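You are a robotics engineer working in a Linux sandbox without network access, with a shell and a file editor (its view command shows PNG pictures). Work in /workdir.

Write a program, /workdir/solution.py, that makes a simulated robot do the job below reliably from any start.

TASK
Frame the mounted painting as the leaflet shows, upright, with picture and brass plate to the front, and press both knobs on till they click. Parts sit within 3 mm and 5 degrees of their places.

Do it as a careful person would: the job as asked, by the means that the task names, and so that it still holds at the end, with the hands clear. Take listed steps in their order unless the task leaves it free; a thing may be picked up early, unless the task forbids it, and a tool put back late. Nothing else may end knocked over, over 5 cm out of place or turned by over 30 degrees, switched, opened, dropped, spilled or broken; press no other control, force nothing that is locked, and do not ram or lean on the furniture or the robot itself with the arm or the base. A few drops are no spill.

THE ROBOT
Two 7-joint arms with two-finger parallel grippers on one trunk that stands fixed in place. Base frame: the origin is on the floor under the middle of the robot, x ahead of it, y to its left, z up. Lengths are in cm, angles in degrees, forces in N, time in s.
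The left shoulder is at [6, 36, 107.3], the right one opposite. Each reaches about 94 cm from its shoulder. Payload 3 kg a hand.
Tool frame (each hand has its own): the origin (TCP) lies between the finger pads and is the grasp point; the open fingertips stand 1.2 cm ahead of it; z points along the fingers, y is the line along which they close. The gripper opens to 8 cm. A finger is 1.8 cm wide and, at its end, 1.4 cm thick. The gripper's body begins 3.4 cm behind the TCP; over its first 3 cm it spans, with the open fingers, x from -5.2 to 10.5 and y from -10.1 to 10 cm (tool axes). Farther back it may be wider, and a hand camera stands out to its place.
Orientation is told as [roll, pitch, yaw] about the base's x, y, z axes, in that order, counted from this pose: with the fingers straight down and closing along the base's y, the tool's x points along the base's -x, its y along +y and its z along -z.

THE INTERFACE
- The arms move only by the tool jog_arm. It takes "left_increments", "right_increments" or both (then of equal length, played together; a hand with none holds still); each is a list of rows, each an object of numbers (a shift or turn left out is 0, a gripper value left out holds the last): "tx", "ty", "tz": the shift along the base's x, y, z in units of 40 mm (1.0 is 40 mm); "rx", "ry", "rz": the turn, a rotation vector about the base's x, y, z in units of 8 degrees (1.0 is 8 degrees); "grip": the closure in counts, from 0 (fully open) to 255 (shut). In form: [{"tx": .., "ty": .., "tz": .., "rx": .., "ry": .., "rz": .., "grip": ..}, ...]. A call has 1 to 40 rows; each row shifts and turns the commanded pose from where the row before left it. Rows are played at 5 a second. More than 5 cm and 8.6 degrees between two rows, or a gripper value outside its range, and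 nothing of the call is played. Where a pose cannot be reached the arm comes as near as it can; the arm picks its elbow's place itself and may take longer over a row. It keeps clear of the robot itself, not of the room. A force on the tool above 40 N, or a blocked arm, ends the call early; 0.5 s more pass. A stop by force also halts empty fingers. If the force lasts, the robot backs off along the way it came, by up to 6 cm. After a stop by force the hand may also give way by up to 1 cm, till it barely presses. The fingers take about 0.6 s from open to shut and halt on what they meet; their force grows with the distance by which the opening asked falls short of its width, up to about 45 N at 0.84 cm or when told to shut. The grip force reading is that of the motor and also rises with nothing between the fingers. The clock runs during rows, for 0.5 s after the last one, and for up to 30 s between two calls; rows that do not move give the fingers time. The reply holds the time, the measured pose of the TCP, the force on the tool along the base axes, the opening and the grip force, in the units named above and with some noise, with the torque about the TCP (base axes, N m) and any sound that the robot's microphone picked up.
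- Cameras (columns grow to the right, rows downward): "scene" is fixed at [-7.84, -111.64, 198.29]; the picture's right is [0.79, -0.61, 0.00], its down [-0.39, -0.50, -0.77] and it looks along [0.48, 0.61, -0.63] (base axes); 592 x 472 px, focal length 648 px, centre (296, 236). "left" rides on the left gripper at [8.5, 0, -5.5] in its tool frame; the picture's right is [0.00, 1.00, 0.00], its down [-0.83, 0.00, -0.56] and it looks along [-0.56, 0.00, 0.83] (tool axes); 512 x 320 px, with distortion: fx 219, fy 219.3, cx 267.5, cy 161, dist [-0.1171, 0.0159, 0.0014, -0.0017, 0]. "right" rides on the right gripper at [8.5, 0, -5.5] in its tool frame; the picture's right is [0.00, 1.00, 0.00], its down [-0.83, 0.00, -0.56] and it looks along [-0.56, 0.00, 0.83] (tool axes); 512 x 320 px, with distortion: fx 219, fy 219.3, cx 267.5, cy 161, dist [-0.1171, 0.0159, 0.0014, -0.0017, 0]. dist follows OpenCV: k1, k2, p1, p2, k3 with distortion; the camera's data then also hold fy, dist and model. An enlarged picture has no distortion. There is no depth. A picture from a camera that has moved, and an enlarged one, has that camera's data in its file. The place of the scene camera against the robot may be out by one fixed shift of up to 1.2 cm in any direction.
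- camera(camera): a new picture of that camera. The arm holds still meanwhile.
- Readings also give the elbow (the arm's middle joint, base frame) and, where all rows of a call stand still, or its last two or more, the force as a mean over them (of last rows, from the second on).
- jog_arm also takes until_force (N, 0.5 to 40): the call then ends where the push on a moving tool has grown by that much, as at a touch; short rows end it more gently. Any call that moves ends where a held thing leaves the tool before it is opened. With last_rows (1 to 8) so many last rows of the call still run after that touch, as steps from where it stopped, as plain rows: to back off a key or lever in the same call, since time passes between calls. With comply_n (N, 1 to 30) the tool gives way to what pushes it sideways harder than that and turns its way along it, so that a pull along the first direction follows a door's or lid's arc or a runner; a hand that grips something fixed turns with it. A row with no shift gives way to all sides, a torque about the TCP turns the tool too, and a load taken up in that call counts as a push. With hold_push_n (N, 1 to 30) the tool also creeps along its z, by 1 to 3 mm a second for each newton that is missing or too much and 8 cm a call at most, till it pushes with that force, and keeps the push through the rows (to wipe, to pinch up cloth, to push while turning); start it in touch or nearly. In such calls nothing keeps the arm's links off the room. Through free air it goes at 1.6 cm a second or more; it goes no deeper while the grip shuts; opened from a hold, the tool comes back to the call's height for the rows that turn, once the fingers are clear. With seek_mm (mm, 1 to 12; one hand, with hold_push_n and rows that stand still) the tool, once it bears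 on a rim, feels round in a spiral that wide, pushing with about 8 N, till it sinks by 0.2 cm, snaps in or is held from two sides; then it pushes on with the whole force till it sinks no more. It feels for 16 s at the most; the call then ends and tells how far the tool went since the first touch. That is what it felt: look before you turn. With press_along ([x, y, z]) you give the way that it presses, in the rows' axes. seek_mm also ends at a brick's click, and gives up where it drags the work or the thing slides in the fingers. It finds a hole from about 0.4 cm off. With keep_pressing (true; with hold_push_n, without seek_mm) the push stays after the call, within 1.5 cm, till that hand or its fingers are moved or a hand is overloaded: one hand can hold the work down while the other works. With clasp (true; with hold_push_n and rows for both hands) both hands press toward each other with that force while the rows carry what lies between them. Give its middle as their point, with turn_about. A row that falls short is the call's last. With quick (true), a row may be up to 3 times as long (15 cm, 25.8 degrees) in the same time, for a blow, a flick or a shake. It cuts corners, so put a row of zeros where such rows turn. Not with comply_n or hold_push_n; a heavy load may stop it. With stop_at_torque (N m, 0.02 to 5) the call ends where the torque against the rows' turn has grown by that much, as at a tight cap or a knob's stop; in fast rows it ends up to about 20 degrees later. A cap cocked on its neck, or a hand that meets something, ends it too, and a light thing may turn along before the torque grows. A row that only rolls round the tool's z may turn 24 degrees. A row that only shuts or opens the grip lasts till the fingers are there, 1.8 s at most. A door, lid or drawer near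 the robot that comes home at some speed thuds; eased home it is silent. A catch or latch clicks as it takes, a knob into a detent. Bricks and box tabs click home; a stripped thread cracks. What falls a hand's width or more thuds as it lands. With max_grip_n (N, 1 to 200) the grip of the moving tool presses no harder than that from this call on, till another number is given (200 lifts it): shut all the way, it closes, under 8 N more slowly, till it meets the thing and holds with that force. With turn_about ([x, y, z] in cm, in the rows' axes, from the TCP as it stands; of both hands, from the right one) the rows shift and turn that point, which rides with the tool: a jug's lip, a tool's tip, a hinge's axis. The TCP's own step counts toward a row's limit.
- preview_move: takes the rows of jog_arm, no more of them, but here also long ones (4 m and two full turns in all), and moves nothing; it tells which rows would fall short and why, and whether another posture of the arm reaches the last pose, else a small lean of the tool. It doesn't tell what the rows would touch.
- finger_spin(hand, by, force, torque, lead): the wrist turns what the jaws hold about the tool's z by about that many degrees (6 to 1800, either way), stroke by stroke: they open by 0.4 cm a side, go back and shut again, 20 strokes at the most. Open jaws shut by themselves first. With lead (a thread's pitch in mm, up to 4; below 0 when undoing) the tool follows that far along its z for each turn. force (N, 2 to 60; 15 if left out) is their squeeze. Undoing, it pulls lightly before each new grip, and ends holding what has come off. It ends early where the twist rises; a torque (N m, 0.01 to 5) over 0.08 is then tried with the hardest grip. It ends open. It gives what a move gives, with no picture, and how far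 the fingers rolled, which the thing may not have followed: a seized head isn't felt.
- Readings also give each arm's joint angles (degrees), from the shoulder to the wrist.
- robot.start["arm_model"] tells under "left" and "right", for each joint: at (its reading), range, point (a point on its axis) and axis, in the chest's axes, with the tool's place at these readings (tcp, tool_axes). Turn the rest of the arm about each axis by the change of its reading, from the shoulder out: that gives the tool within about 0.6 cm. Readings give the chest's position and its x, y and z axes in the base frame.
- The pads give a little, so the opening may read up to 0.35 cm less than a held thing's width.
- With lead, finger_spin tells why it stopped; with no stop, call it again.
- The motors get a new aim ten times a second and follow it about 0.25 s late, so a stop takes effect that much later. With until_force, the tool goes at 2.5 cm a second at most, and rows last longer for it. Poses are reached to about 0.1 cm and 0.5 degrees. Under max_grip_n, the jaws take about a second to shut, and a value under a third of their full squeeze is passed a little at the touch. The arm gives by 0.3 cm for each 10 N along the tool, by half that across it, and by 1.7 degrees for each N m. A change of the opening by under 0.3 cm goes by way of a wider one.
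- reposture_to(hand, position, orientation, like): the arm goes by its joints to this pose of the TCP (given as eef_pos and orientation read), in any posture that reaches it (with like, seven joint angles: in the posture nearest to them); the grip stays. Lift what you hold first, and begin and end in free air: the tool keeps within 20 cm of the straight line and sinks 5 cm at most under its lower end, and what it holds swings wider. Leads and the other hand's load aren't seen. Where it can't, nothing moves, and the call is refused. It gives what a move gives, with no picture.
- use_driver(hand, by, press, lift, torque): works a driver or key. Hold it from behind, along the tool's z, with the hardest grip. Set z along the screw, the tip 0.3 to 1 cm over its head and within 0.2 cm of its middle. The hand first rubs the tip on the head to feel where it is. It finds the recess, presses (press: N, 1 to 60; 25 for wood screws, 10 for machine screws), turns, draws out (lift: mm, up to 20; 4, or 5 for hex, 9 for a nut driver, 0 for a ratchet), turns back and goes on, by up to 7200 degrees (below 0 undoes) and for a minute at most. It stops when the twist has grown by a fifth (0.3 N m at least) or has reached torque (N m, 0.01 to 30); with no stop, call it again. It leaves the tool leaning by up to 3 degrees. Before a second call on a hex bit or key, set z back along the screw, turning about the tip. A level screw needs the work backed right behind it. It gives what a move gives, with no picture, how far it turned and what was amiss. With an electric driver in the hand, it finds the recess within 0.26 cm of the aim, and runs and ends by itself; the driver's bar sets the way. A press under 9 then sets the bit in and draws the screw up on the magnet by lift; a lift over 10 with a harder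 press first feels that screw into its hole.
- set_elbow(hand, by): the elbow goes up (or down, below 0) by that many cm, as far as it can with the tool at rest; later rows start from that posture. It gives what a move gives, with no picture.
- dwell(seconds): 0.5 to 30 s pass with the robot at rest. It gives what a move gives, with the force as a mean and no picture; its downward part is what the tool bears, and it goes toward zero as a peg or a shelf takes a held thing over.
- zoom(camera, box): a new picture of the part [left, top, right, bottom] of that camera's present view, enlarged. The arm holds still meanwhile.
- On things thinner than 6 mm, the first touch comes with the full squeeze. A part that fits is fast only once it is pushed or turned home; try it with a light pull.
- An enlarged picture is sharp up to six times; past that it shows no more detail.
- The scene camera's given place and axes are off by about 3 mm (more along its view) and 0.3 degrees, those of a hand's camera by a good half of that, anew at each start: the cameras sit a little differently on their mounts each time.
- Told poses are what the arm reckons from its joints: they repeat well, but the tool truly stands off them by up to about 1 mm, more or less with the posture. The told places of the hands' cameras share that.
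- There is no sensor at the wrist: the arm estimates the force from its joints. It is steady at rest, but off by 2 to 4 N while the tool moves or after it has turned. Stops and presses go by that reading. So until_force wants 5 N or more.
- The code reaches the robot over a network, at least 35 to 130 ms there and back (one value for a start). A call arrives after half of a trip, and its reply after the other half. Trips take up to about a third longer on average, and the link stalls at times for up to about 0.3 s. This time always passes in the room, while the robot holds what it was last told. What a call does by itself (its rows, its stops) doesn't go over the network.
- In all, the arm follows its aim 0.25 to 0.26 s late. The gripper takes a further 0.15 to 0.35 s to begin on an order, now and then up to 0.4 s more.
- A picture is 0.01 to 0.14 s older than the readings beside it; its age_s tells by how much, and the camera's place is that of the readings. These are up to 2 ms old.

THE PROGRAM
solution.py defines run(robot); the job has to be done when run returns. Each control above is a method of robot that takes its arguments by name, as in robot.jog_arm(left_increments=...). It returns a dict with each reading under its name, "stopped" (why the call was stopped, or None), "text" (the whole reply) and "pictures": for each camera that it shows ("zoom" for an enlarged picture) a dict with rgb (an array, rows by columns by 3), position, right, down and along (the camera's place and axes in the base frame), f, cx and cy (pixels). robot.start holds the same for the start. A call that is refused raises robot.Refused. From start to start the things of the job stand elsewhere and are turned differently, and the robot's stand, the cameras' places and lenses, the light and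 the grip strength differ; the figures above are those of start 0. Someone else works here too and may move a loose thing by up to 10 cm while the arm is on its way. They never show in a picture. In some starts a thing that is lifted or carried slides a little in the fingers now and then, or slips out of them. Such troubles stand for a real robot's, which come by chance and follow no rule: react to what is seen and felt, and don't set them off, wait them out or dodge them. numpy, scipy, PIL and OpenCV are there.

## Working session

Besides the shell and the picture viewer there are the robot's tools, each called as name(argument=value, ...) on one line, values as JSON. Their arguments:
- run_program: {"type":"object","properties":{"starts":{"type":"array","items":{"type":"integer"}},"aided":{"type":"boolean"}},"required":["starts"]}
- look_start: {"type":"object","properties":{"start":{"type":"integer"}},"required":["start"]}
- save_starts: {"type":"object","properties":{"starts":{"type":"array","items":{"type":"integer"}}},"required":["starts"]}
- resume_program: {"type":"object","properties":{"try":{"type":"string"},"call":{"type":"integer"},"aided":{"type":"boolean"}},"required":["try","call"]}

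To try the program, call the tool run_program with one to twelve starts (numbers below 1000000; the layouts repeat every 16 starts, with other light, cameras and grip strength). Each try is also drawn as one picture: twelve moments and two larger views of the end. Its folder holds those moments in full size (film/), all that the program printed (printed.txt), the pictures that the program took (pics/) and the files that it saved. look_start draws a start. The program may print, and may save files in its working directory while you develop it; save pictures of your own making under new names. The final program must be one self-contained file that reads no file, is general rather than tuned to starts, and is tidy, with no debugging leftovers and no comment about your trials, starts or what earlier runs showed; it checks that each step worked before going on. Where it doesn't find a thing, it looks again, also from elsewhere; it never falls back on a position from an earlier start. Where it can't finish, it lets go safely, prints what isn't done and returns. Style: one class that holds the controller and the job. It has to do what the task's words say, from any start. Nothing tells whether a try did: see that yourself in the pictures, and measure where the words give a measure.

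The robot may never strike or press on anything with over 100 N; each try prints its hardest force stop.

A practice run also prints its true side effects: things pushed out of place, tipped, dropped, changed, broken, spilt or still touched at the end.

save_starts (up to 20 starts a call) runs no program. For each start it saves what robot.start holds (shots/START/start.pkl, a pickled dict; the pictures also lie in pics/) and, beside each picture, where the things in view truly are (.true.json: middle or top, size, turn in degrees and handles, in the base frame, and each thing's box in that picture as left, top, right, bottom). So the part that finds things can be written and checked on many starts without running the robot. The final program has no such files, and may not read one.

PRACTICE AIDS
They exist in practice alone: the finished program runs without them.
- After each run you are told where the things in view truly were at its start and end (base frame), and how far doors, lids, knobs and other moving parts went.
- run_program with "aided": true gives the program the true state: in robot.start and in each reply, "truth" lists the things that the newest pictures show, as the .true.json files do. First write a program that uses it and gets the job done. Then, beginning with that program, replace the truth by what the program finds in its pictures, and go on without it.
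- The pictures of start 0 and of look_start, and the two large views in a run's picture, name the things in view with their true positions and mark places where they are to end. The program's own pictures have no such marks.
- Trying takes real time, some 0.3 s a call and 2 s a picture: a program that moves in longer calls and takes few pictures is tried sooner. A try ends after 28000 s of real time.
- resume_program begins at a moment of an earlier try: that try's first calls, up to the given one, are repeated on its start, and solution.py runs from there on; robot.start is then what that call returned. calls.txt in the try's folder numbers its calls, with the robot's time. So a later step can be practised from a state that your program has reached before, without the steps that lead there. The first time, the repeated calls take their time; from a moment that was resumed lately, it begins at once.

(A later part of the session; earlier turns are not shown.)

```bash
cd /workdir/dev; sed -n 931,1380p ctl.py
```

```text
    def slide_aside(self, sheet, keep_clear):
        """Slides a sheet with its block out of the given boxes if there is room; it is slid back when it is taken."""
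        home, group = self.bound.get(sheet.kind, sheet.pose), self.group_of(sheet)
        boxes, others = moved(inverse(sheet.pose), boxes_of(group)), boxes_of(self.but(group)) + self.unknown
        moves = sorted(itertools.product(range(-90, 91, 10), range(-24, 25, 2)), key=lambda m: abs(m[0]) / 6 + abs(m[1]))
        for swing, length in moves:
            end = sheet.pose @ turn(Z, swing) @ shift(length)
            if self.brink(corners_of(moved(end, boxes[1:]))).min() > 1 and box_clearance([end], boxes, keep_clear)[0] > 2.0 \
                    and box_clearance(sliding_way(sheet.pose, end, 0.3), boxes, others).min() > 0.8:
                self.bound[sheet.kind] = end
                try:
                    plan = self.pick_plan(sheet, self.free_grasps(sheet))
                    if plan:
                        self.grip(sheet, plan)
                        self.let_go(plan.hand, 2.5, 6.5)
                        self.match(sheet, [self.photo(plan.hand, corners_of(boxes_of(group)), 2.5)])
                        if not self.still_there(sheet, plan.hand):
                            raise RuntimeError(f"the {sheet.kind} didn't stay where it was slid to")
                        return
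                finally:
                    self.bound[sheet.kind] = home

    def free_places(self, part, attitude, keep_clear):
        """Poses outside the given boxes at which a part can be left, and a penalty for each."""
        if part.kind in GROOVE_X:
            slots = [block.pose @ placed(0, 0, SLOT_FLOOR, yaw) for block in self.loose() if block.kind == "block"
                     for yaw in (0, 180)]
            return np.reshape(slots, (-1, 4, 4)), np.zeros(len(slots))
        boxes = SHAPES[part.kind].boxes
        centre = (attitude @ boxes[0][0])[:3, 3]
        lying = shift(-centre[0], -centre[1], self.table_high[2] - corners_of(moved(attitude, boxes))[:, 2].min()) @ attitude
        spots = np.array(list(itertools.product(range(58, 86, 2), range(-72, 40, 2), (0, 20, -20, 45, -45, 90, -90))))
        poses = np.array([placed(x, y, 0, yaw) for x, y, yaw in spots]) @ lying
        corners = corners_of(boxes) @ poses[:, :3, :3].transpose(0, 2, 1) + poses[:, None, :3, 3]
        brink = self.brink(corners).min(1)
        room = box_clearance(poses, boxes, boxes_of(self.but([part])) + self.unknown + self.frame_room() + keep_clear)
        penalty = np.linalg.norm(spots[:, :2] - centre[:2], axis=1) / 25 + np.abs(spots[:, 2]) / 120
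        penalty += np.maximum(4 - room, 0) / 2 + np.maximum((9 if part.kind == "knob" else 4) - brink, 0) / 2
        good = (brink > 2) & (room > 1)
        return poses[good], penalty[good]

    def parking_plan(self, part, hand, grasp, keep_clear):
        """How a hand that holds a part with the grasp can put it down, or None. A fallen knob is turned up."""
        found = part.origin if part.holder else part.pose
        carried = self.hand_boxes(hand, grasp_width(part.kind, grasp) + 1.6, loaded=False)
        obstacles = self.obstacles(hand, [part], other_arm=False)
        for attitude in knob_attitudes(found, grasp) if part.kind == "knob" else [levelled(found)]:
            poses, penalty = self.free_places(part, attitude, keep_clear)
            if part.kind == "knob" and attitude[2, 2] < STANDS:
                tumbles = [plan for tumble, _ in tumbling_grasps(new_part("knob", attitude))[:2] for plan in self.plans(
                    hand, (poses @ tumble)[:, None], carried, obstacles + self.frame_room(), penalty)]
                penalty = penalty + 8
                for plan in tumbles:
                    penalty[plan.index] = min(penalty[plan.index], plan.cost)
            tools = poses @ grasp
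            routes = np.stack([tools, tools @ shift(0, 0, -6.5), shift(0, 0, 5) @ tools], 1)
            passing, barred = routes[:, -1].copy(), False
            for share in (0.25, 0.45, 0.65, 0.85):
                passing[:, :2, 3] = (1 - share) * (found @ grasp)[:2, 3] + share * tools[:, :2, 3]
                barred |= box_clearance(passing, carried, obstacles) < 1
            penalty = penalty + 2 * barred
            plans = (self.plans(hand, routes, carried, obstacles + self.frame_room(), penalty)
                     or self.plans(hand, routes, carried, obstacles, penalty + 5))
            if plans:
                return plans[0]
        return None

    def carrying_plans(self, part, keep_clear):
        """The plans for taking a part after which it can be put down outside the given boxes, the best first."""
        options = []
        for hand, grasps in self.free_grasps(part).items():
            plan = self.pick_plan(part, {hand: grasps})
            parking = plan and self.parking_plan(part, hand, plan.approach[0], keep_clear)
            if parking:
                options.append((plan.cost + parking.cost, hand, plan))
        return [option[2] for option in sorted(options)]

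    def park(self, part, keep_clear=(), waiting=()):
        """Moves a part to a free patch of the table outside the given boxes."""
        keep_clear, known = list(keep_clear), len(self.unknown)
        if part.holder is None:
            found = self.carrying_plans(part, keep_clear)
            if not found:
                self.make_way(part, self.free_grasps(part), waiting)
                found = self.carrying_plans(part, keep_clear) or self.carrying_plans(part, boxes_of([part]))
            if not found and self.work_free(part):
                raise RuntimeError(f"the {part.kind} lay in a tight place")
            self.pick(part, found[0] if found else None)
        hand, grasp = part.holder, inverse(part.in_hand)
        self.rest(OTHER[hand])
        for leeway in (1.1, 1.1, 1.8, 2.5, 3.5):
            plan = self.parking_plan(part, hand, grasp, keep_clear) or self.parking_plan(part, hand, grasp, [])
            if plan and self.set_down(part, plan, 1.1 if part.kind in GROOVE_X else leeway):
                break
        else:
            raise RuntimeError(f"there is no room for the {part.kind}")
        self.let_go(hand, back=6.5)
        part.pose = plan.route[0] @ inverse(grasp)
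        if part.kind in GROOVE_X:
            part.block = min(self.all_of("block"), key=lambda block: distance(block.pose, part.pose)[0])
        self.refind(part, [self.photo(hand, corners_of(boxes_of([part])), 3.5)], 2.5)
        if len(self.unknown) > known:
            raise RuntimeError("something lies where nothing was")

    def set_down(self, part, plan, leeway):
        """Lowers a held part onto the table, or a sheet into its slot, unless something is seen or felt there."""
        hand, goal = part.holder, plan.route[0]
        self.travel(hand, plan.angles[-1])
        taken = self.hand_boxes(hand, part.width + 1.6)
        clutter = [patch for patch in self.clutter([self.photo(hand)]) if box_clearance([goal], taken, [patch])[0] < 0.1]
        for aside in () if clutter else (0, 0.15, -0.15, 0.3, -0.3) if part.kind in GROOVE_X else (0,):
            if not self.glide(hand, shift(0, 0, 2.5) @ goal @ shift(0, aside, 0), step=0.5, until_force=9)["stopped"]:
                self.nudge(hand, -2.6 * Z, step=0.3, until_force=6)
            if self.tool(hand)[2, 3] < goal[2, 3] + leeway:
                return True
        self.unknown += clutter or moved(goal @ part.in_hand, SHAPES[part.kind].boxes)
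        self.glide(hand, plan.route[-1])
        return False

    def lay_down(self, part):
        """Lowers a held part where it is till it rests on something, and lets it go."""
        hand = part.holder
        height = corners_of(boxes_of([part]))[:, 2].min() - self.table_high[2]
        self.nudge(hand, -(height + 0.5) * Z, step=0.5, until_force=6)
        self.let_go(hand)

    def workplace(self):
        """Where the plinth is to stand: in reach of both hands and clear of the sheets."""
        height = self.plinth.pose[2, 3]
        places = [placed(x, y, height) for x in (62, 63, 64, 65) for y in range(-16, 2)]
        stands = boxes_of(self.all_of("block", "leaflet", *GROOVE_X))
        room = [box_clearance([between(self.plinth.pose, place, s) for s in np.linspace(0.3, 1, 8)],
                              SHAPES["plinth"].boxes, stands).min() for place in places]
        cost = [abs(p[0, 3] - 64) * 0.3 + abs(p[1, 3] + 6) * 0.3 + 2 * max(0, 2 - r) for p, r in zip(places, room)]
        return places[int(np.argmin(cost))]

    def place_plinth(self):
        """Clears the way, and slides the plinth to where both hands reach it."""
        plinth, place = self.plinth, self.site
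        way = [b for s in np.linspace(0, 1, 9) for b in moved(between(plinth.pose, place, s), SHAPES["plinth"].boxes)]
        frame, gone = self.frame_room(), self.frame + self.all_of(*GROOVE_X)
        for part in [part for part in self.all_of("rail") + self.all_of("post") + self.all_of("knob") if part.seat is None]:
            grasps = self.free_grasps(part) if part.kind == "post" else dict.fromkeys(HANDS, seating_grasps(part.kind))
            if (box_clearance([part.pose], SHAPES[part.kind].boxes, way)[0] < 0.8
                    or not self.pick_plan(part, grasps, way[-1:] if part.kind == "post" else frame, gone)):
                self.park(part, way)
        tips = [(placed(x, 0, 0, yaw), abs(x) / 3) for x in (0, -1.5) for yaw in (0, 180)]
        for _ in range(4):
            if np.greater(distance(plinth.pose, place), (1.8, 5)).any() and not any(
                    self.drag(plinth, stage, tips) if len(self.frame) == 1 else self.slide_frame(stage, self.frame)
                    for stage in [between(plinth.pose, place, share) for share in (1, 0.6, 0.3)]):
                raise RuntimeError("no hand can slide the plinth")
        plinth.home = True

    def freeing_places(self, part, group, moves):
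        """The places of a group's first member, reached by one of the moves, from which a hand can take the part."""
        start, middle = group[0].pose, middle_of(group[0])
        boxes, others = moved(inverse(start), boxes_of(group)), boxes_of(self.but(group)) + self.unknown
        for x, y, yaw in sorted(moves, key=lambda move: abs(move[0]) + abs(move[1]) + abs(move[2]) / 6):
            place = shift(x, y) @ about(middle, turn(Z, yaw)) @ start
            room = box_clearance([between(start, place, share) for share in np.linspace(0, 1, 12)], boxes, others)
            if room.min() > min(room[0] - 0.3, 0.8) and self.brink(corners_of(moved(place, boxes))).min() > 0:
                move_group(group, place @ inverse(start))
                found = self.carrying_plans(part, [])
                move_group(group, start @ inverse(place))
                if found:
                    yield place

    def work_free(self, part):
        """Drags a post or the rail out of a tight place, or slides the frame away from a part; tells whether it did."""
        if part.kind in BARS and not is_propped(part):
            along, top = length_of(part), corners_of(boxes_of([part]))[:, 2].max()
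            back = inverse(part.pose) @ placed(*middle_of(part)[:2], top, np.degrees(np.arctan2(-along[0], along[1])))
            tips = [(back @ placed(0, y, 0, yaw), abs(y) / 4) for y in (0, 3, -3) for yaw in (0, 180)]
            places = self.freeing_places(part, [part], itertools.product(range(-12, 13, 4), range(-16, 17, 4), [0]))
            if any(self.drag(part, place, tips) for place in itertools.islice(places, 4)):
                return True
        if len(self.frame) == 1 or not self.pick_plan(part, self.free_grasps(part), ignore=self.frame):
            return False
        group = self.frame + [part] * bool(middle_of(part)[2] > self.plinth.pose[2, 3])
        places = self.freeing_places(part, group, itertools.product((-3, 1, 5), range(-20, 21, 5), (0, 90, -90)))
        return any(self.slide_frame(place, group) for place in places)

    def slide_frame(self, place, group):
        """Takes the frame from above and slides it to a place; tells whether a hand could do that."""
        way = [between(self.plinth.pose, place, share) @ inverse(self.plinth.pose) for share in np.linspace(1, 0, 7)]
        holds = [(bar, grasp, penalty) for bar in self.frame if bar.kind in BARS for grasp, penalty in seating_grasps(bar.kind)]
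        routes = [[way[0] @ bar.pose @ grasp @ shift(0, 0, -5)] + [motion @ bar.pose @ grasp for motion in way]
                  + [bar.pose @ grasp @ shift(0, 0, -5)] for bar, grasp, _ in holds]
        found = [plan for hand in HANDS for plan in self.plans(
            hand, routes, self.hand_boxes(hand, 6), self.obstacles(hand, group, other_arm=False), [hold[2] for hold in holds])
            if all(box_clearance([motion], boxes_of(group), self.whole_arm(hand, angles, 6))[0] > 0.3
                   for motion, angles in zip(way, plan.angles[1:]))]
        if not found:
            return False
        plan = min(found, key=lambda plan: plan.cost)
        hand, (bar, grasp, _) = plan.hand, holds[plan.index]
        self.rest(OTHER[hand])
        self.set_opening(hand, 6)
        self.travel(hand, plan.angles[-1])
        held = not self.glide(hand, plan.route[-2], step=0.5, until_force=7)["stopped"] and self.close_on(hand, bar, grasp)
        if held:
            start, self.plinth.home = self.tool(hand), False
            self.glide(hand, *plan.route[-3:0:-1], step=0.6)
            move_group(group, slid(self.plinth.pose, self.tool(hand) @ inverse(start)) @ inverse(self.plinth.pose))
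        self.let_go(hand, 6 - self.opening(hand))
        self.examine(self.plinth)
        if not held:
            raise RuntimeError("the fingers missed the frame")
        return True

    def drag(self, part, place, tips):
        """Slides a flat part to a place under two fingertips; tells whether a hand could do that.

        tips: frames on the part's top for the fingers, each with a penalty.
        """
        presses, penalty = [], []
        for (tip, cost), lean in itertools.product(tips, (0, 12, -12, 24, -24, 36, -36)):
            press = tip @ turn(Y, lean) @ DOWN
            lowest = corners_of(moved(inverse(tip) @ press, finger_boxes(8)))[:, 2].min()
            presses.append(tip @ shift(0, 0, -lowest) @ inverse(tip) @ press)
            penalty.append(cost + abs(lean) / 50)
        way = [between(part.pose, place, share) for share in np.linspace(0, 1, 5)]
        routes = [[shift(0, 0, 6) @ place @ press] + [pose @ press for pose in way[::-1]]
                  + [shift(0, 0, 7) @ part.pose @ press] for press in presses]
        found = [plan for hand in HANDS for plan in self.plans(
            hand, routes, self.hand_boxes(hand, 8), self.obstacles(hand, [part], other_arm=False), penalty, 0.1)]
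        if not found:
            return False
        plan = min(found, key=lambda plan: plan.cost)
        hand, press = plan.hand, presses[plan.index]
        self.rest(OTHER[hand])
        self.set_opening(hand, 8)
        self.travel(hand, plan.angles[-1])
        self.refind(part, [self.photo(hand)])
        self.glide(hand, shift(0, 0, 7) @ part.pose @ press)
        blocked = self.glide(hand, shift(0, 0, 1) @ part.pose @ press, step=0.5, until_force=9)["stopped"]
        if blocked or not self.still_there(part, hand) \
                or not self.nudge(hand, -1.8 * Z, step=0.25, until_force=6)["stopped"]:
            self.nudge(hand, 6 * Z)
            raise RuntimeError(f"the fingers missed the {part.kind}")
        self.nudge(hand, (0, 0, 0), hold=4, hold_push_n=12, press_along=[0, 0, -1])
        start, touch = part.pose, inverse(part.pose) @ self.tool(hand)
        self.glide(hand, *[between(start, place, share) @ touch for share in (0.25, 0.5, 0.75, 1)], step=0.7,
                   hold_push_n=12, press_along=[0, 0, -1])
        part.pose = slid(place, self.tool(hand) @ inverse(place @ touch))
        self.nudge(hand, 7 * Z)
        self.refind(part, [self.photo(hand)], 2.5)
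        return True

    def retrieve(self, sheet):
        """Picks up a fallen sheet by an edge. One that offers none is first dragged till it juts out over the table."""
        plan = self.pick_plan(sheet, self.free_grasps(sheet))
        if not plan:
            return self.drag_outward(sheet)
        self.pick(sheet, plan)
        for flip in SHEET_FLIPS if sheet.kind != "painting" else ():
            if self.seating_plans(sheet, plan.hand, [(inverse(sheet.in_hand @ flip), 0.0)]):
                sheet.pose, sheet.in_hand = sheet.pose @ flip, sheet.in_hand @ flip
                break

    def way_outward(self, flat, outline, fixed, small):
        """Poses that lead a flat sheet round the fixed boxes, and if it can round the small ones, to the table's edge."""
        (front, _), (_, left), start = self.table_low[:2], self.table_high[:2], (flat @ SHEET_MIDDLE)[:2, 3]
        spots = np.array(list(itertools.product(np.arange(front + 3.5, 98, 2), np.arange(left - 3.5, -72, -2), range(-90, 91, 15))))
        poses = np.array([placed(x, y, 0, yaw) for x, y, yaw in spots]) @ shift(*-start) @ flat
        room, spare = (box_clearance(poses, outline, boxes) for boxes in (fixed, small))
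        toll = 1 + 3 * np.maximum(1.5 - room, 0) + 60 * np.maximum(-room, 0) + 2 * (spare < 0.5) + np.maximum(spots[:, 0] - 82, 0) / 3
        tree = KDTree(spots / (2, 2, 15))
        steps = csr_array(tree.sparse_distance_matrix(tree, 1.8)).multiply(toll[:, None])
        ends = np.nonzero((self.brink(spots) < 3.6) & (room > 1))[0]
        onward = dijkstra(steps, indices=ends, min_only=True, return_predecessors=True)[1]
        way = [tree.query(np.r_[start / 2, 0])[1]]
        while onward[way[-1]] >= 0:
            way.append(onward[way[-1]])
        return poses[way]

    def drag_outward(self, sheet):
        """Drags a lying sheet one straight leg further toward the table's edge."""
        face = SHEET_MIDDLE @ turn(Y, 90 * np.sign(sheet.pose[2, 0]))
        flat = shift(*middle_of(sheet)[:2], self.table_high[2] + 0.1) @ levelled(shift(-middle_of(sheet)) @ sheet.pose @ face) @ inverse(face)
        outline = [box((-9, -SHEET_WIDTH / 2, 0), (9, SHEET_WIDTH / 2, SHEET_HEIGHT))]
        small = [part for part in self.loose() if part.kind in PUSH and box_clearance([flat], outline, boxes_of([part]))[0] > 0]
        fixed = boxes_of(self.but(small + [sheet])) + self.unknown
        borders = [face @ placed(x, y, 0.1, yaw + 90 * bool(y)) for yaw in (0, 180)
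                   for x, y in [(7.7, 0), (-7.7, 0), *itertools.product((-3, 0, 3), (5.3, -5.3))]]
        heights = [(sheet.pose @ tip)[2, 3] - self.table_high[2] for tip in borders]
        for place in self.way_outward(flat, outline, fixed, boxes_of(small))[:0:-1] if abs(sheet.pose[2, 0]) > 0.8 else ():
            leg = [between(flat @ SHEET_MIDDLE, place @ SHEET_MIDDLE, share) @ inverse(SHEET_MIDDLE) for share in np.linspace(0, 1, 16)]
            room = box_clearance(leg, outline, fixed)
            tips = [(tip, 3 * height) for tip, height in zip(borders, heights)
                    if height < min(heights) + 1 and self.brink(apply(place @ tip, [5 * Y, -5 * Y])).min() > 0]
            if room[-1] > 0 and (room > np.minimum(np.maximum.accumulate(room), 0.7) - 0.5).all():
                for part in small:
                    if box_clearance(leg, outline, boxes_of([part])).min() < 0.5:
                        self.park(part, [b for pose in leg for b in moved(pose, outline)])
                if self.drag(sheet, place, tips):
                    return
        raise RuntimeError(f"no hand can get at the {sheet.kind}")

    # ------------------------------------------------------------ putting together

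    def seats(self, part):
        """The places still open for a part, as poses in the plinth's axes."""
        if part.kind in GROOVE_X:
            return [shift(GROOVE_X[part.kind], 0, 0)]
        if part.kind == "rail":
            return [placed(0, 0, POST_HEIGHT, yaw) for yaw in (0, 180)]
        taken = [other.seat[1, 3] for other in self.all_of(part.kind) if other.seat is not None]
        sides = [y for y in (SOCKET_Y, -SOCKET_Y) if y not in taken]
        if part.kind == "post":
            return [placed(0, y, 0, 180 * (y > 0)) for y in sides]
        return [placed(0, y, POST_HEIGHT + RAIL_HEIGHT, yaw) for y in sides for yaw in range(0, 360, 30)]

    @staticmethod
    def stroke(part, grasp):
        """Heights over its seat at which a part begins to go in, and at which the hand lets it go."""
        if part.kind not in GROOVE_X:
            return {"post": TENON, "rail": DOWEL, "knob": DOWEL - RAIL_HEIGHT}[part.kind], 0.0
        fingertips = corners_of(moved(grasp, finger_boxes(1.5)))[:, 2].min()
        return POST_HEIGHT, max(0.0, SHEET_HEIGHT + 0.35 - fingertips)

    def seating_plans(self, part, hand, grasps):
        """How a hand that holds the part with one of the grasps could put it in its place."""
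        options, routes = [], []
        for (grasp, penalty), seat in itertools.product(grasps, self.seats(part)):
            entry, release = self.stroke(part, grasp)
            tool = seat @ grasp
            if abs(tool[int(part.kind == "knob"), 1]) > 0.8 and tool[2, 2] < -0.85 and release < 4.8:
                askew = abs(tool[:3, 1] @ (-1, -0.27 * SIDE[hand], 0)) * (part.kind == "knob")
                options.append((grasp, seat, penalty + 3 * askew))
                heights = (release, (release + entry) / 2, entry + 3 + SAG * (part.kind in GROOVE_X))
                routes.append([self.plinth.pose @ shift(0, 0, height) @ tool for height in heights])
        carried = self.hand_boxes(hand, grasp_width(part.kind, grasps[0][0]) + 1.2, loaded=False)
        found = self.plans(hand, routes, carried, self.obstacles(hand, [part], other_arm=False),
                           [option[2] for option in options], margin=0.05)
        for plan in found:
            plan.grasp, plan.seat, _ = options[plan.index]
        return found

    def fetch(self, part):
        """Gets a part into a hand that can seat it, and returns that hand's plan."""
        kind = part.kind
        proper = {hand: [(plan.grasp, plan.cost) for plan in self.seating_plans(part, hand, seating_grasps(kind))]
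                  for hand in HANDS}
        for _ in range(4):
            if is_fallen_sheet(part):
                self.retrieve(part)
            elif part.holder is None:
                passing = leaving_room(kind, side_grasps(kind), seating_grasps(kind)) if part.pose[2, 2] < 0.7 else []
                plan = self.make_way(part, {
                    hand: proper[hand] + leaving_room(kind, passing, proper[OTHER[hand]])
                    + [(grasp, penalty + 5) for grasp, penalty in passing] for hand in HANDS})
                if plan:
                    self.pick(part, plan)
                else:
                    self.park(part, boxes_of([part]) if part.pose[2, 2] > 0.7 else [])
        for _ in range(4 if part.holder else 0):
            held = [(inverse(part.in_hand), 0.0)]
            found = self.seating_plans(part, part.holder, held)
            if found:
                return found[0]
            grasps = leaving_room(kind, proper[OTHER[part.holder]], held)
            if not grasps:
                grasps = leaving_room(kind, side_grasps(kind), held)
                grasps = leaving_room(kind, grasps, proper[part.holder]) or grasps
            self.hand_over(part, grasps or side_grasps(kind))
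        raise RuntimeError(f"no hand can bring the {kind} to its place")

    def sight(self, part, seat, reach=2.7):
        """Measures a part that hangs over its place together with the frame; returns both cameras' views."""
        hand, entry = part.holder, self.stroke(part, inverse(part.in_hand))[0]
        width, tall = {"post": 3.5, "knob": 2.5}.get(part.kind, 8.5), part.kind not in ("rail", "knob")
        place = self.plinth.pose @ shift(seat[:3, 3] + Z * (entry if part.kind != "post" else 0))
        views = [self.photo(OTHER[hand], apply(place, corners_of([box((-1.6, -width, -4), (1.6, width, 5 + 4 * tall))]))),
                 self.photo(hand, apply(place, corners_of([box((-3, -width, -2), (3, width, 4))])))]
        top = [self.photo(OTHER[hand], apply(part.pose, corners_of([box((-1, -width, 10), (1, width, 20))])))] if tall else []
        if not self.inspect_load(part, views + top, reach):
            raise RuntimeError(f"the {part.kind} can't be made out in the {hand} hand")
        tool, before = self.tool(hand), placed(*self.plinth.pose[:3, 3], yaw_of(self.plinth.pose))
        move_group(self.frame, before @ inverse(self.plinth.pose))
        matches = self.measure(views, [([part], tool, BETWEEN_PADS), (self.frame, before, STANDING)], (ARM_SLACK, 0))
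        part.in_hand = squared(inverse(tool) @ part.pose)
        if matches[1][0] < 0.4:
            move_group(self.frame, before @ inverse(self.plinth.pose))
            raise RuntimeError("the frame is not where it was")
        return views

    def wedged(self, views, limit=0.33):
        """Whether the pictures show a post pushed aside, as it is by a sheet that has missed its groove."""
        posts = self.all_of("post")
        upright = [post.pose for post in posts]
        self.measure(views, [([post], post.pose, IN_SOCKET) for post in posts], reaches=(14, 10, 6, 4, 3))
        leans = [apply(inverse(pose) @ post.pose, POST_HEIGHT * Z)[1] for pose, post in zip(upright, posts)]
        for pose, post in zip(upright, posts):
            post.pose = pose
        return min(leans) < -limit

    def present(self, part):
        """Holds a part over its place in view of the other hand's camera; returns that place."""
        for _ in range(3):
            plan = self.fetch(part)
            hand, helper, width = plan.hand, OTHER[plan.hand], 2 if part.kind in ("post", "knob") else 7
            self.rest(helper)
            self.travel(hand, plan.angles[-1])
            place = self.plinth.pose @ shift(plan.seat[:3, 3] + Z * self.stroke(part, plan.grasp)[0])
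            swept = [(middle, half + 1) for angles in plan.angles for middle, half in self.whole_arm(hand, angles, 2)]
            toward, top = place[:3, :3] @ (-1, 0.2 * SIDE[helper], 0.6), 7
            if part.kind == "knob":
                gap = self.tool(hand)[:3, 0]
                toward, top = gap * np.sign(gap @ (-1, 0.5 * SIDE[helper], 0)) + 0.3 * Z, 4
            points = corners_of([box((-1, -width, -2), (1, width, top))])
            if part.kind in GROOVE_X:
                points = np.r_[points, rectangle(0, width, 0, SHEET_HEIGHT + 1)[1:3], rectangle(0, width, 0, -4)[1:3]]
            self.look_at(helper, apply(place, points), toward, 26, 16, [part] + self.frame, swept)
            self.sight(part, plan.seat)
            if part.kind == "painting" and part.fell:
                self.find_picture(part, [self.photo(helper, corners_of(boxes_of([part])))])
            if distance(inverse(part.in_hand), plan.grasp)[1] < 6:
                return plan.seat
        raise RuntimeError(f"the {part.kind} keeps turning in the fingers")

    def height_over(self, part, seat):
        return (inverse(self.plinth.pose @ seat) @ part.pose)[2, 3]

    def over(self, part, seat, height, aside=(0.0, 0.0), tilt=0.0):
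        """The tool's pose that holds a part at a height over its entry; a tilt lifts one of a sheet's corners."""
        entry = self.stroke(part, inverse(part.in_hand))[0]
        tilting = about(seat[:3, 3] + np.sign(tilt) * SHEET_WIDTH / 2 * Y, turn(X, -tilt))
        return self.plinth.pose @ shift(*aside, entry + height) @ tilting @ seat @ inverse(part.in_hand)

    def depth(self, part, seat):
        """How far the highest corner of a part's foot has gone in."""
        middle, half = SHAPES[part.kind].boxes[0]
        foot = apply(inverse(self.plinth.pose @ seat) @ part.pose, rectangle(*half[:2], 0, 0))
        return self.stroke(part, inverse(part.in_hand))[0] - foot[:, 2].max()

    def close_in(self, part, seat):
        """Brings a part just over its entry and measures it there."""
        hand = part.holder
        for _ in range(3):
            if self.depth(part, seat) < -1.5:
                self.glide(hand, self.over(part, seat, -self.depth(part, seat)), step=1.0)
            if self.glide(hand, self.over(part, seat, 0.7), step=0.5, hold=1, until_force=8)["stopped"]:
                self.nudge(hand, 3 * Z)
                self.sight(part, seat)
                continue
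            self.sight(part, seat)
            if abs(self.depth(part, seat) + 0.7) < 0.4:
                return
```

```bash
cd /workdir/dev; sed -n 1381,1830p ctl.py
```

```text
            self.nudge(hand, Z)
        raise RuntimeError(f"the {part.kind} can't be brought over its place")

    def try_entry(self, part, seat, aside):
        """Lowers a part a little way into its place, and tells whether it went in.

        A sheet goes in with one corner, slides to the floor of that groove, and is then set straight.
        """
        hand, is_sheet = part.holder, part.kind in GROOVE_X
        side = SIDE[hand] * is_sheet
        tip = np.array([0, side * SHEET_WIDTH / 2, -TENON * (part.kind == "post")])
        self.settle(hand, self.over(part, seat, 0.6, aside - (0, 0.25 * side), 3.5 * side), apply(part.in_hand, tip))
        lowest = self.depth(part, seat) + SHEET_WIDTH * np.sin(np.radians(3.5)) * is_sheet
        stopped = self.nudge(hand, (lowest - (0.5 if is_sheet else 0.65)) * Z, step=0.1, until_force=6)["stopped"]
        if is_sheet and not stopped:
            way = ((-0.5, 0.17, 3.5), (-0.5, 0.17, 0), (-0.9, 0.1, 0))
            stopped = self.glide(hand, *[self.over(part, seat, height, (aside[0], y * side), tilt * side)
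                                         for height, y, tilt in way], step=0.2, until_force=8)["stopped"]
        if part.kind not in ("post", "knob") and self.depth(part, seat) > 0.3 and self.wedged(self.sight(part, seat, 0.3)):
            return False
        return self.depth(part, seat) > (0.45 if stopped else 0.3)

    def start_in(self, part, seat):
        """Feels for the entry in a widening spiral, looking again in between."""
        compact = part.kind in ("post", "knob")
        for k in range(16 if compact else 8):
            if k % 4 == 0 or not compact:
                self.close_in(part, seat)
            if self.try_entry(part, seat, 0.045 * np.sqrt(k) * np.array([np.cos(2.4 * k), np.sin(2.4 * k)])):
                return
            self.nudge(part.holder, (0.8 if compact else 2.0) * Z)
        raise RuntimeError(f"the {part.kind} won't go in")

    def push_home(self, part, seat):
        """Lowers a sheet as far as the fingers can go with it; presses any other part into its place."""
        hand, force = part.holder, PUSH.get(part.kind)
        if force:
            self.nudge(hand, -(self.height_over(part, seat) + 0.5 + 0.03 * force) * Z, step=0.15, until_force=force)
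            return
        for _ in range(4):
            entry, release = self.stroke(part, inverse(part.in_hand))
            way = [self.over(part, seat, height) for height in (-self.depth(part, seat), release - entry)]
            self.glide(hand, *way, step=0.5, until_force=9)
            if self.wedged([self.photo(OTHER[hand], corners_of(boxes_of(self.all_of("post"))))], 0.55):
                break
            if self.height_over(part, seat) < release + 1.0:
                return
            self.nudge(hand, 0.3 * Z)
            self.sight(part, seat, 0.3)
            if self.depth(part, seat) < 0.1:
                break
        raise RuntimeError(f"the {part.kind} jams in its grooves")

    def install(self, part):
        """Fetches a part, lines it up over its place, lowers it home and checks that it sits there."""
        seat = self.present(part)
        hand, self.clicked = part.holder, False
        try:
            self.start_in(part, seat)
            self.push_home(part, seat)
        except RuntimeError:
            if part.holder:
                self.nudge(hand, max(self.depth(part, seat) + 3, 0) * Z, step=0.8)
            if part.holder or self.depth(part, seat) < 0.3:
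                raise
        self.let_go(hand, 1.2)
        self.variety = 0.0
        part.seat, self.parts = seat, self.but([part]) + [part]
        self.confirm(part, hand)

    def confirm(self, part, hand):
        """Makes sure that a part is in its seat, pressing it down if it isn't home yet."""
        quality, height = self.check_seat(part, HANDS)
        if quality < 0.6:
            self.rest(hand)
            self.look_at(OTHER[hand], corners_of(boxes_of([part])), (-0.7, 0.5 * SIDE[OTHER[hand]], 1), 26, 20, self.frame)
            quality, height = self.check_seat(part, [OTHER[hand]])
        if quality < 0.6:
            self.parts = self.but([part])
            raise RuntimeError(f"the {part.kind} is not in its place")
        part.pose = self.plinth.pose @ shift(0, 0, height) @ part.seat
        part.home = height < 0.25 and (self.clicked or part.kind != "knob")
        if not part.home:
            self.press(part)

    def check_seat(self, part, hands):
        """How well the cameras, from where they are, show a part over its seat, and how high it stands there."""
        part.pose = self.plinth.pose @ part.seat
        views = [self.photo(hand, corners_of(boxes_of([part])), 3.0) for hand in hands]
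        self.measure(views, [([other for other in self.frame if other is not part], self.plinth.pose, STANDING)], ARM_SLACK)
        part.pose = self.plinth.pose @ part.seat
        lifts = np.array([shift(0, 0, z) for z in np.arange(0, self.stroke(part, np.eye(4))[0], 0.1)])
        return self.best_fit(part, views, lifts, part.pose, SEATED, 3), self.height_over(part, part.seat)

    def press(self, part):
        """Presses with shut fingers on the top of a part that stands in its seat but isn't home."""
        top = corners_of(SHAPES[part.kind].boxes)[:, 2].max()
        presses = [self.plinth.pose @ shift(part.seat[:3, 3]) @ top_grasp(top + 1.2, yaw) for yaw in range(0, 360, 90)]
        height = max(self.height_over(part, part.seat), 4.8 * (part.kind in GROOVE_X))
        routes = [[shift(0, 0, z) @ press for z in (0.3, height + 3)] for press in presses]
        found = [plan for hand in HANDS for plan in self.plans(
            hand, routes, self.hand_boxes(hand, 0), self.obstacles(hand, [part], other_arm=False), margin=0.05)]
        if not found:
            raise RuntimeError(f"no hand can press on the {part.kind}")
        plan = min(found, key=lambda plan: plan.cost)
        hand, force = plan.hand, PUSH.get(part.kind, 10) + 4
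        self.rest(OTHER[hand])
        self.set_opening(hand, 0)
        self.travel(hand, plan.angles[-1])
        self.clicked = False
        self.nudge(hand, -(height + 3.5 + 0.03 * force) * Z, step=0.2, until_force=force)
        self.nudge(hand, Z)
        self.nudge(hand, -1.6 * Z, step=0.15, until_force=6)
        height = self.tool(hand)[2, 3] - presses[plan.index][2, 3]
        self.nudge(hand, 4 * Z)
        part.pose, part.home = self.plinth.pose @ shift(0, 0, max(height, 0)) @ part.seat, height < 0.3
        if not part.home:
            raise RuntimeError(f"the {part.kind} won't go home")

    def undone(self):
        """The parts that are not home yet, in the leaflet's order."""
        return [kind for kind in ORDER for _ in range(KIT.get(kind, 1) - sum(part.home for part in self.all_of(kind)))]

    def take_stock(self):
        """Finds the parts, puts down what isn't needed yet, and lifts off what lies on something else."""
        self.survey()
        if not self.all_of("plinth"):
            raise RuntimeError("the plinth is nowhere to be seen")
        if self.plinth.home and np.greater(distance(self.plinth.pose, self.site), (6, 12)).any():
            self.plinth.home = False
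        if not self.plinth.home:
            self.site = self.workplace()
        for part in self.held():
            if part.kind != self.undone()[0] or not self.plinth.home:
                self.park(part)
        for part in sorted(self.loose(), key=lambda part: not is_propped(part)):
            if (part.kind in ("plinth", *PUSH) or is_fallen_sheet(part)) and not (part.examined or part.home or self.held()):
                self.examine(part)
            if is_propped(part) and not self.held():
                self.park(part, boxes_of([part]))
                raise RuntimeError(f"the {part.kind} lay on something")

    def work(self):
        self.take_stock()
        if (len(self.frame) == 1 or not self.plinth.home) and not self.held():
            self.place_plinth()
        while self.undone():
            kind = self.undone()[0]
            waiting = [part for part in self.all_of(kind) if not part.home]
            if not waiting:
                raise RuntimeError(f"the {kind} is nowhere to be seen")
            part = max(waiting, key=lambda part: (part.seat is not None, part.holder is not None, part.pose[1, 3]))
            (self.install if part.seat is None else self.press)(part)
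        self.look_over()

    def look_over(self):
        """Looks at the finished frame from the front: picture and plate have to show, and the knobs to be down."""
        self.rest("left")
        points = corners_of(boxes_of(self.frame))
        self.look_at("right", points, self.plinth.pose[:3, :3] @ (-1, -0.25, 0.5), 26, 16, self.frame)
        views, painting = [self.photo("right", points)], self.all_of("painting")[0]
        shown = {"picture": max(self.shares(views, "paint", painting.pose, WINDOW), default=0) > 0.03,
                 "brass plate": max(self.shares(views, "brass", self.plinth.pose, PLATE), default=0) > 0.2}
        self.faults = [f"the {thing} doesn't show at the front" for thing in shown if not shown[thing]]
        for knob in self.all_of("knob"):
            self.clicked = True
            self.confirm(knob, "left")

    def attempt(self, step, *arguments):
        """Runs a step and tells whether it worked. When a trouble comes again, other plans are favoured."""
        try:
            step(*arguments)
            return True
        except (RuntimeError, self.robot.Refused) as trouble:
            self.report(trouble)
            self.variety, self.trouble = (self.variety + 1.5) * (str(trouble) == self.trouble), str(trouble)
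            return False

    def run(self):
        for hand in HANDS:
            self.attempt(self.calibrate, hand)
        setbacks, fewest = 0, len(self.undone())
        while setbacks < SETBACKS and not self.attempt(self.work):
            setbacks, fewest = (setbacks + 1) * (len(self.undone()) >= fewest), min(fewest, len(self.undone()))
        for step in (self.park, self.park, self.lay_down):
            for part in self.held():
                self.attempt(step, part)
        for hand in HANDS * 2:
            self.attempt(self.rest, hand)
        faults = [f"the {kind} is not in its place" for kind in self.undone()] + self.faults
        print(f"Not done: {'; '.join(faults)}." if faults else "The painting is framed.")

    def report(self, trouble):
        print(f"Setback: {trouble}.")

    def mask(self, view, what="table"):
        """1 where the picture shows the bare table top (or brass, or brown board), 0 elsewhere."""
        green, yellow = np.moveaxis(view.tint - self.table_tint[view.camera], -1, 0)
        if what == "brass":
            return np.float32((yellow > 0.3) & (yellow > -1.3 * green))
        if what == "brown":
            return np.float32(green < -0.36)
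        if what == "leaves":
            return np.float32(green > 0.1)
        if what == "paint":
            return np.float32((green > 0.1) | (yellow < -0.45) | (yellow > 0.4))
        green = green + 0.4 * np.minimum(yellow, 0) - 0.4 * np.maximum(yellow - 0.25, 0)
        return np.float32(np.clip((green + 0.15) / 0.07, 0, 1) * (view.rgb[..., 0] < 243))

    def shares(self, views, what, pose, points):
        """For each view that faces a part's front (-x), the share of its points that show a colour."""
        points, found = apply(pose, points).reshape(-1, 3), []
        for view in views:
            values, shown = look_up(view, self.mask(view, what), points)
            if shown.mean() > 0.5 and unit(points.mean(0) - view.pose[:3, 3]) @ pose[:3, 0] > 0.25:
                found.append(float(values[shown].mean()))
        return found

    def colour_share(self, views, what, points):
        """The share of the points that show a colour, in the views that have them in the picture."""
        looks = [look_up(view, self.mask(view, what), points) for view in views]
        return float(np.median([values[shown].mean() for values, shown in looks if shown.mean() > 0.5] or [0]))

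    def map_table(self, views):
        """Finds the table's colour and edges; returns a plan of it and how covered its cells are."""
        middle = lattice(shift(75, -12, self.table_high[2]), (18, 50, 0), 1.0).reshape(-1, 3)
        for hand in {view.camera for view in views} - set(self.table_tint):
            tints = [look_up(view, view.tint, middle) for view in views if view.camera == hand]
            self.table_tint[hand] = np.median(np.concatenate([tint[shown] for tint, shown in tints]), 0)
        plan = lattice(shift(82, -15, self.table_high[2] + 0.9), (34, 68, 0), CELL)[:, :, 0]
        looks = [look_up(view, self.mask(view), plan) for view in views]
        count = sum(shown.astype(int) for _, shown in looks)
        bare = np.minimum(sum(values * shown for values, shown in looks) / np.clip(count / 3, 1, 1.5), 1)
        xs, ys = plan[bare.mean(1) > 0.3, 0, 0], plan[0, bare.mean(0) > 0.3, 1]
        if not self.parts:
            self.table_low[:2], self.table_high[1] = (xs[0] - 1.3, ys[0] - 1.3), ys[-1] + 1.3
        return plan, np.float32((1 - bare) * (self.brink(plan) > 1.3) * (count > 0))

    def unexplained(self, views, plan, covered, known):
        """The covered cells that the pictures show and that none of the known parts accounts for."""
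        covered, cells = covered.copy(), covered > 0.1
        witnesses = sum(look_up(view, view.tint, plan[cells])[1]
                        & ~hidden(view.pose[:3, 3], plan[cells], boxes_of(known) + view.robot, 0.3) for view in views)
        covered[cells] *= witnesses >= min(2, len(views))
        return covered

    def clutter(self, views, border=0.5, height=4.5):
        """Boxes on the patches of the table that something unknown covers."""
        plan, covered = self.map_table(views)
        patches = np.uint8(self.unexplained(views, plan, covered, self.parts) > 0.6)
        patches = cv2.morphologyEx(patches, cv2.MORPH_OPEN, np.ones((5, 5)))
        outlines = cv2.findContours(patches, cv2.RETR_EXTERNAL, cv2.CHAIN_APPROX_SIMPLE)[0]
        rectangles = [cv2.minAreaRect(np.float32(plan[line[:, 0, 1], line[:, 0, 0], :2])) for line in outlines]
        return [(placed(*middle, self.table_high[2], yaw), np.r_[np.array(size) / 2 + border, height])
                for middle, size, yaw in rectangles]

    def locate(self, part, views, plan, covered, propped=False):
        """Lays a part where it best explains the covered cells; returns how well it fits there."""
        group, results = self.group_of(part), [(0.0, part.pose)]
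        covered = self.unexplained(views, plan, covered, [other for other in self.but(group) if other.kind != "pane"])
        if part.kind == "knob":
            for spot in self.knob_spots(views, plan, covered):
                part.pose = shift(spot)
                results.append((self.match_knob(part, views, 1.0), part.pose))
                if results[-1][0] > 0.9:
                    break
        else:
            yaws = range(-45, 46, 2) if part.kind == "leaflet" else range(-90, 90, 3)
            trials = [(*footprint(plan, covered, size, yaws), rest) for rest, size in resting_poses(part.kind)]
            for score, spot, rest in trials:
                if score > (-1.3 if propped else max(-0.7, max(trial[0] for trial in trials) - 0.15)):
                    move_group(group, shift(0, 0, self.table_high[2]) @ spot @ rest @ inverse(part.pose))
                    results.append((self.match_propped(part, views) if propped else self.match(part, views, 1.0, 3), part.pose))
        quality, pose = max(results, key=lambda result: result[0])
        move_group(group, pose @ inverse(part.pose))
        return quality

    def knob_spots(self, views, plan, covered):
        """Where a knob may be: at small covered patches of the table, or where brass shows on top of another part."""
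        for _ in range(6):
            score, spot = footprint(plan, covered, np.array([1.5, 1.5]), [0])
            covered = covered * (np.linalg.norm(plan[..., :2] - spot[:2, 3], axis=-1) > 2.5)
            if score > -0.7:
                yield spot[:3, 3]
        spots = self.ground(plan)
        raised, brass = spots[..., 2] > self.table_high[2], np.zeros(covered.shape)
        points, witnesses = spots[raised] + KNOB_HEIGHT / 2 * Z, 0
        for view in views:
            values, shown = look_up(view, self.mask(view, "brass"), points)
            shown &= ~hidden(view.pose[:3, 3], points, boxes_of(self.parts) + view.robot, 0.1)
            brass[raised] += values * shown
            witnesses += shown
        brass[raised] /= np.maximum(witnesses, 2)
        score = cv2.blur(brass, (5, 5)) - cv2.blur(brass, (17, 17))
        for _ in range(3):
            spot = spots.reshape(-1, 3)[score.argmax()]
            if score.max() > 0.25:
                yield spot
            score *= np.linalg.norm(spots - spot, axis=-1) > 2.5

    def find_one(self, kinds, views, plan, covered):
        """Adds the missing part of one of the kinds that the pictures show best; tells whether there was one."""
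        trials = []
        for propped in (False, True):
            for kind in kinds:
                if len(self.all_of(kind)) < KIT[kind] and (kind in BARS or not propped):
                    part = new_part(kind, np.eye(4))
                    trials.append((self.locate(part, views, plan, covered, propped) - 0.05 * propped, part))
            quality, part = max(trials, key=lambda trial: trial[0], default=(0, None))
            if quality > 0.6:
                break
        if quality <= (0.2 if "knob" in kinds else 0):
            return False
        self.parts.append(part)
        if part.kind == "plinth" and max(self.shares(views, "brass", part.pose, PLATE), default=0) < 0.2:
            part.pose = part.pose @ turn(Z, 180)
        return True

    def name_sheet(self, pose, views):
        """How unlike each of the four sheets the one at this pose looks."""
        def both_sides(what, points):
            return self.shares(views, what, pose, points) + self.shares(views, what, pose @ turn(Z, 180), points) or [0.5]

        clear, edge = (min(0.7 * np.percentile(both_sides("table", points), [50, 100]).sum(), 1) for points in (WINDOW, BORDER))
        brown = np.median(both_sides("brown", WINDOW))
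        return {"board": clear + edge + 1 - brown, "painting": clear + edge + brown,
                "mount": 1 - clear + edge, "pane": 2 - clear - edge}

    def stock_blocks(self, views):
        """Tells from the pictures which of the missing sheets stands in which block."""
        trials = []
        for block in [part for part in self.loose() if part.kind == "block"]:
            if any(not self.all_of(kind) for kind in GROOVE_X):
                sheet = new_part("pane", block.pose @ shift(0, 0, SLOT_FLOOR))
                sheet.block = block
                self.match(sheet, views, 0.75, 4.5)
                if self.measure(views, [([sheet], sheet.pose, IN_SLOT)])[0][0] > 0.5:
                    trials += [(cost, kind, sheet) for kind, cost in self.name_sheet(sheet.pose, views).items()]
        for cost, kind, sheet in sorted(trials, key=lambda trial: trial[0]):
            if cost < 1.0 and not self.all_of(kind) and not any(part is sheet for part in self.parts):
                sheet.kind = kind
                self.parts.append(sheet)
                if sheet.pose[:3, 0] @ self.facing.get(kind, X) < 0:
                    sheet.pose = sheet.pose @ turn(Z, 180)
                if kind == "painting" and max(self.shares(views, "paint", sheet.pose, WINDOW), default=1) < 0.03:
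                    sheet.pose = sheet.pose @ turn(Z, 180)

    def find_fallen(self, kinds, views):
        """Adds one of the missing sheets if the pictures show it lying on the table or leaning at the frame."""
        sheet, middle = new_part("pane", np.eye(4)), middle_of(self.plinth)
        table = [box(self.table_low + 2, self.table_high - (2, 2, 0.4))]
        for low, high, masked in ((self.table_low, (105, self.table_high[1]), self.parts),
                                  (middle - 12, middle + 12, self.but(self.frame))):
            masks = [silhouette(view, table) * (1 - silhouette(view, boxes_of(masked) + view.robot)) for view in views]
            for view, mask in zip(views, masks):
                for pixel in project(view, edge_points(view, self.frame, [], 2.0)[0]):
                    cv2.circle(mask, pixel.round().astype(int).tolist(), 3, 0, -1)
            trials = []
            for pose in likely_sheets(views, masks, low, high, self.table_high[2], boxes_of(self.frame), self.random):
                sheet.pose, sheet.kind = pose, min(kinds, key=self.name_sheet(pose, views).get)
                trials.append((self.match(sheet, views, 0.25, 1.5), sheet.pose, sheet.kind))
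            quality, sheet.pose, sheet.kind = max(trials, key=lambda trial: trial[0])
            if quality > 0.7:
                sheet.fell = True
                self.parts.append(sheet)
                self.bound.pop(sheet.kind, None)
                return

    def read_table(self, views):
        """Checks the known parts against the pictures, and looks for those that are missing."""
        plan, covered = self.map_table(views)
        self.facing.update({sheet.kind: sheet.pose[:3, 0] for sheet in self.all_of(*GROOVE_X)})
        if self.facing and self.all_of("plinth") and not self.held():
            self.stock_blocks(views)
            lost = [kind for kind in self.facing if not self.all_of(kind)]
            if lost:
                self.find_fallen(lost, views)
        for part in self.loose():
            before, group = part.pose, self.group_of(part)
            quality = self.match(part, views, 0.5, 0)
            if part.kind == "plinth" and quality < 0.45:
                if self.locate(part, views, plan, covered) < quality + 0.15:
                    move_group(group, before @ inverse(part.pose))
            elif self.held():
                move_group(group, before @ inverse(part.pose))
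            elif quality < (0.75 if part.kind in BARS else 0.3):
                self.parts = self.but(group)
        if self.held():
            return
        for kinds in (["leaflet"], ["plinth"], ["block"], BARS, ["knob"]):
            if "knob" in kinds:
                self.measure(views, [self.body(part) for part in self.loose()], ARM_SLACK)
            while self.find_one(kinds, views, plan, covered):
                pass
            if "block" in kinds:
                self.stock_blocks(views)
        for part in self.loose():
            if self.match(part, views, 0, 0) < 0.55 and not any(member.home for member in self.group_of(part)):
                self.parts = self.but(self.group_of(part))

    def loose(self):
        """One part of each group that stands on the table by itself."""
        return [part for part in self.parts if part.holder is None and part.seat is None
                and not any(other.block is part for other in self.parts)]

    def survey(self):
        """Looks over the whole table from several sides, and again from elsewhere if something is missing."""
        for spread in (0, 6, 9):
            views = self.survey_views(spread)
            self.read_table(views)
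            if self.held() or len(self.parts) == sum(KIT.values()) + len(GROOVE_X):
                return
        upright = len(self.all_of("block")) < KIT["block"]
        self.unknown = self.clutter(views, 2.5, SHEET_HEIGHT + 1) if upright else self.clutter(views)

    def survey_views(self, spread=0):
        views, free = [], [hand for hand in HANDS if self.load(hand) is None]
        for hand in free if self.parts else ():
            self.rest(hand)
        self.unknown = [box((53, -90, 70), (130, 50, 99)), box((95, -90, 70), (130, 50, 110))]
        try:
            for hand in free:
                for eye, middle in SURVEY[hand]:
                    patch = corners_of([box((54, middle - 30, 75), (100, middle + 30, 75.1))])
                    toward = eye - patch.mean(0) + self.random.uniform(-spread, spread, 3) * [1, 2, 0]
                    self.look_at(hand, patch, toward, np.linalg.norm(toward), 6)
                    views.append(self.photo(hand, patch, 3))
                self.rest(hand)
        finally:
            self.unknown = []
        return views


ORDER = ("post", "board", "painting", "mount", "pane", "rail", "knob")
SETBACKS = 12
KIT = {"leaflet": 1, "plinth": 1, "block": 4, "rail": 1, "post": 2, "knob": 2}
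WINDOW = lattice(shift(0, 0, 10), (0, 3, 4.5), 0.3)
LEAVES = lattice(shift(0, 0, 5.5), (0, 2.5, 1.8), 0.2)
BORDER = np.concatenate([lattice(shift(0, y, 11), (0, 0, 5), 0.3) for y in (-5.6, 5.6)])
GROOVED_FACE = lattice(shift(0, 1.1, 13), (1.25, 0, 4), 0.05)[:, 0, ::5]
PLATE = lattice(shift(-4, 0, -1.2), (0, 2, 0.3), 0.25)
SURVEY = {"left": [((72, 0, 122), -2), ((66, 30, 120), 8), ((48, 14, 116), 4)],
          "right": [((52, -22, 118), -24), ((74, -26, 122), -28), ((64, -62, 118), -42)]}


def run(robot):
    Framer(robot).run()
```

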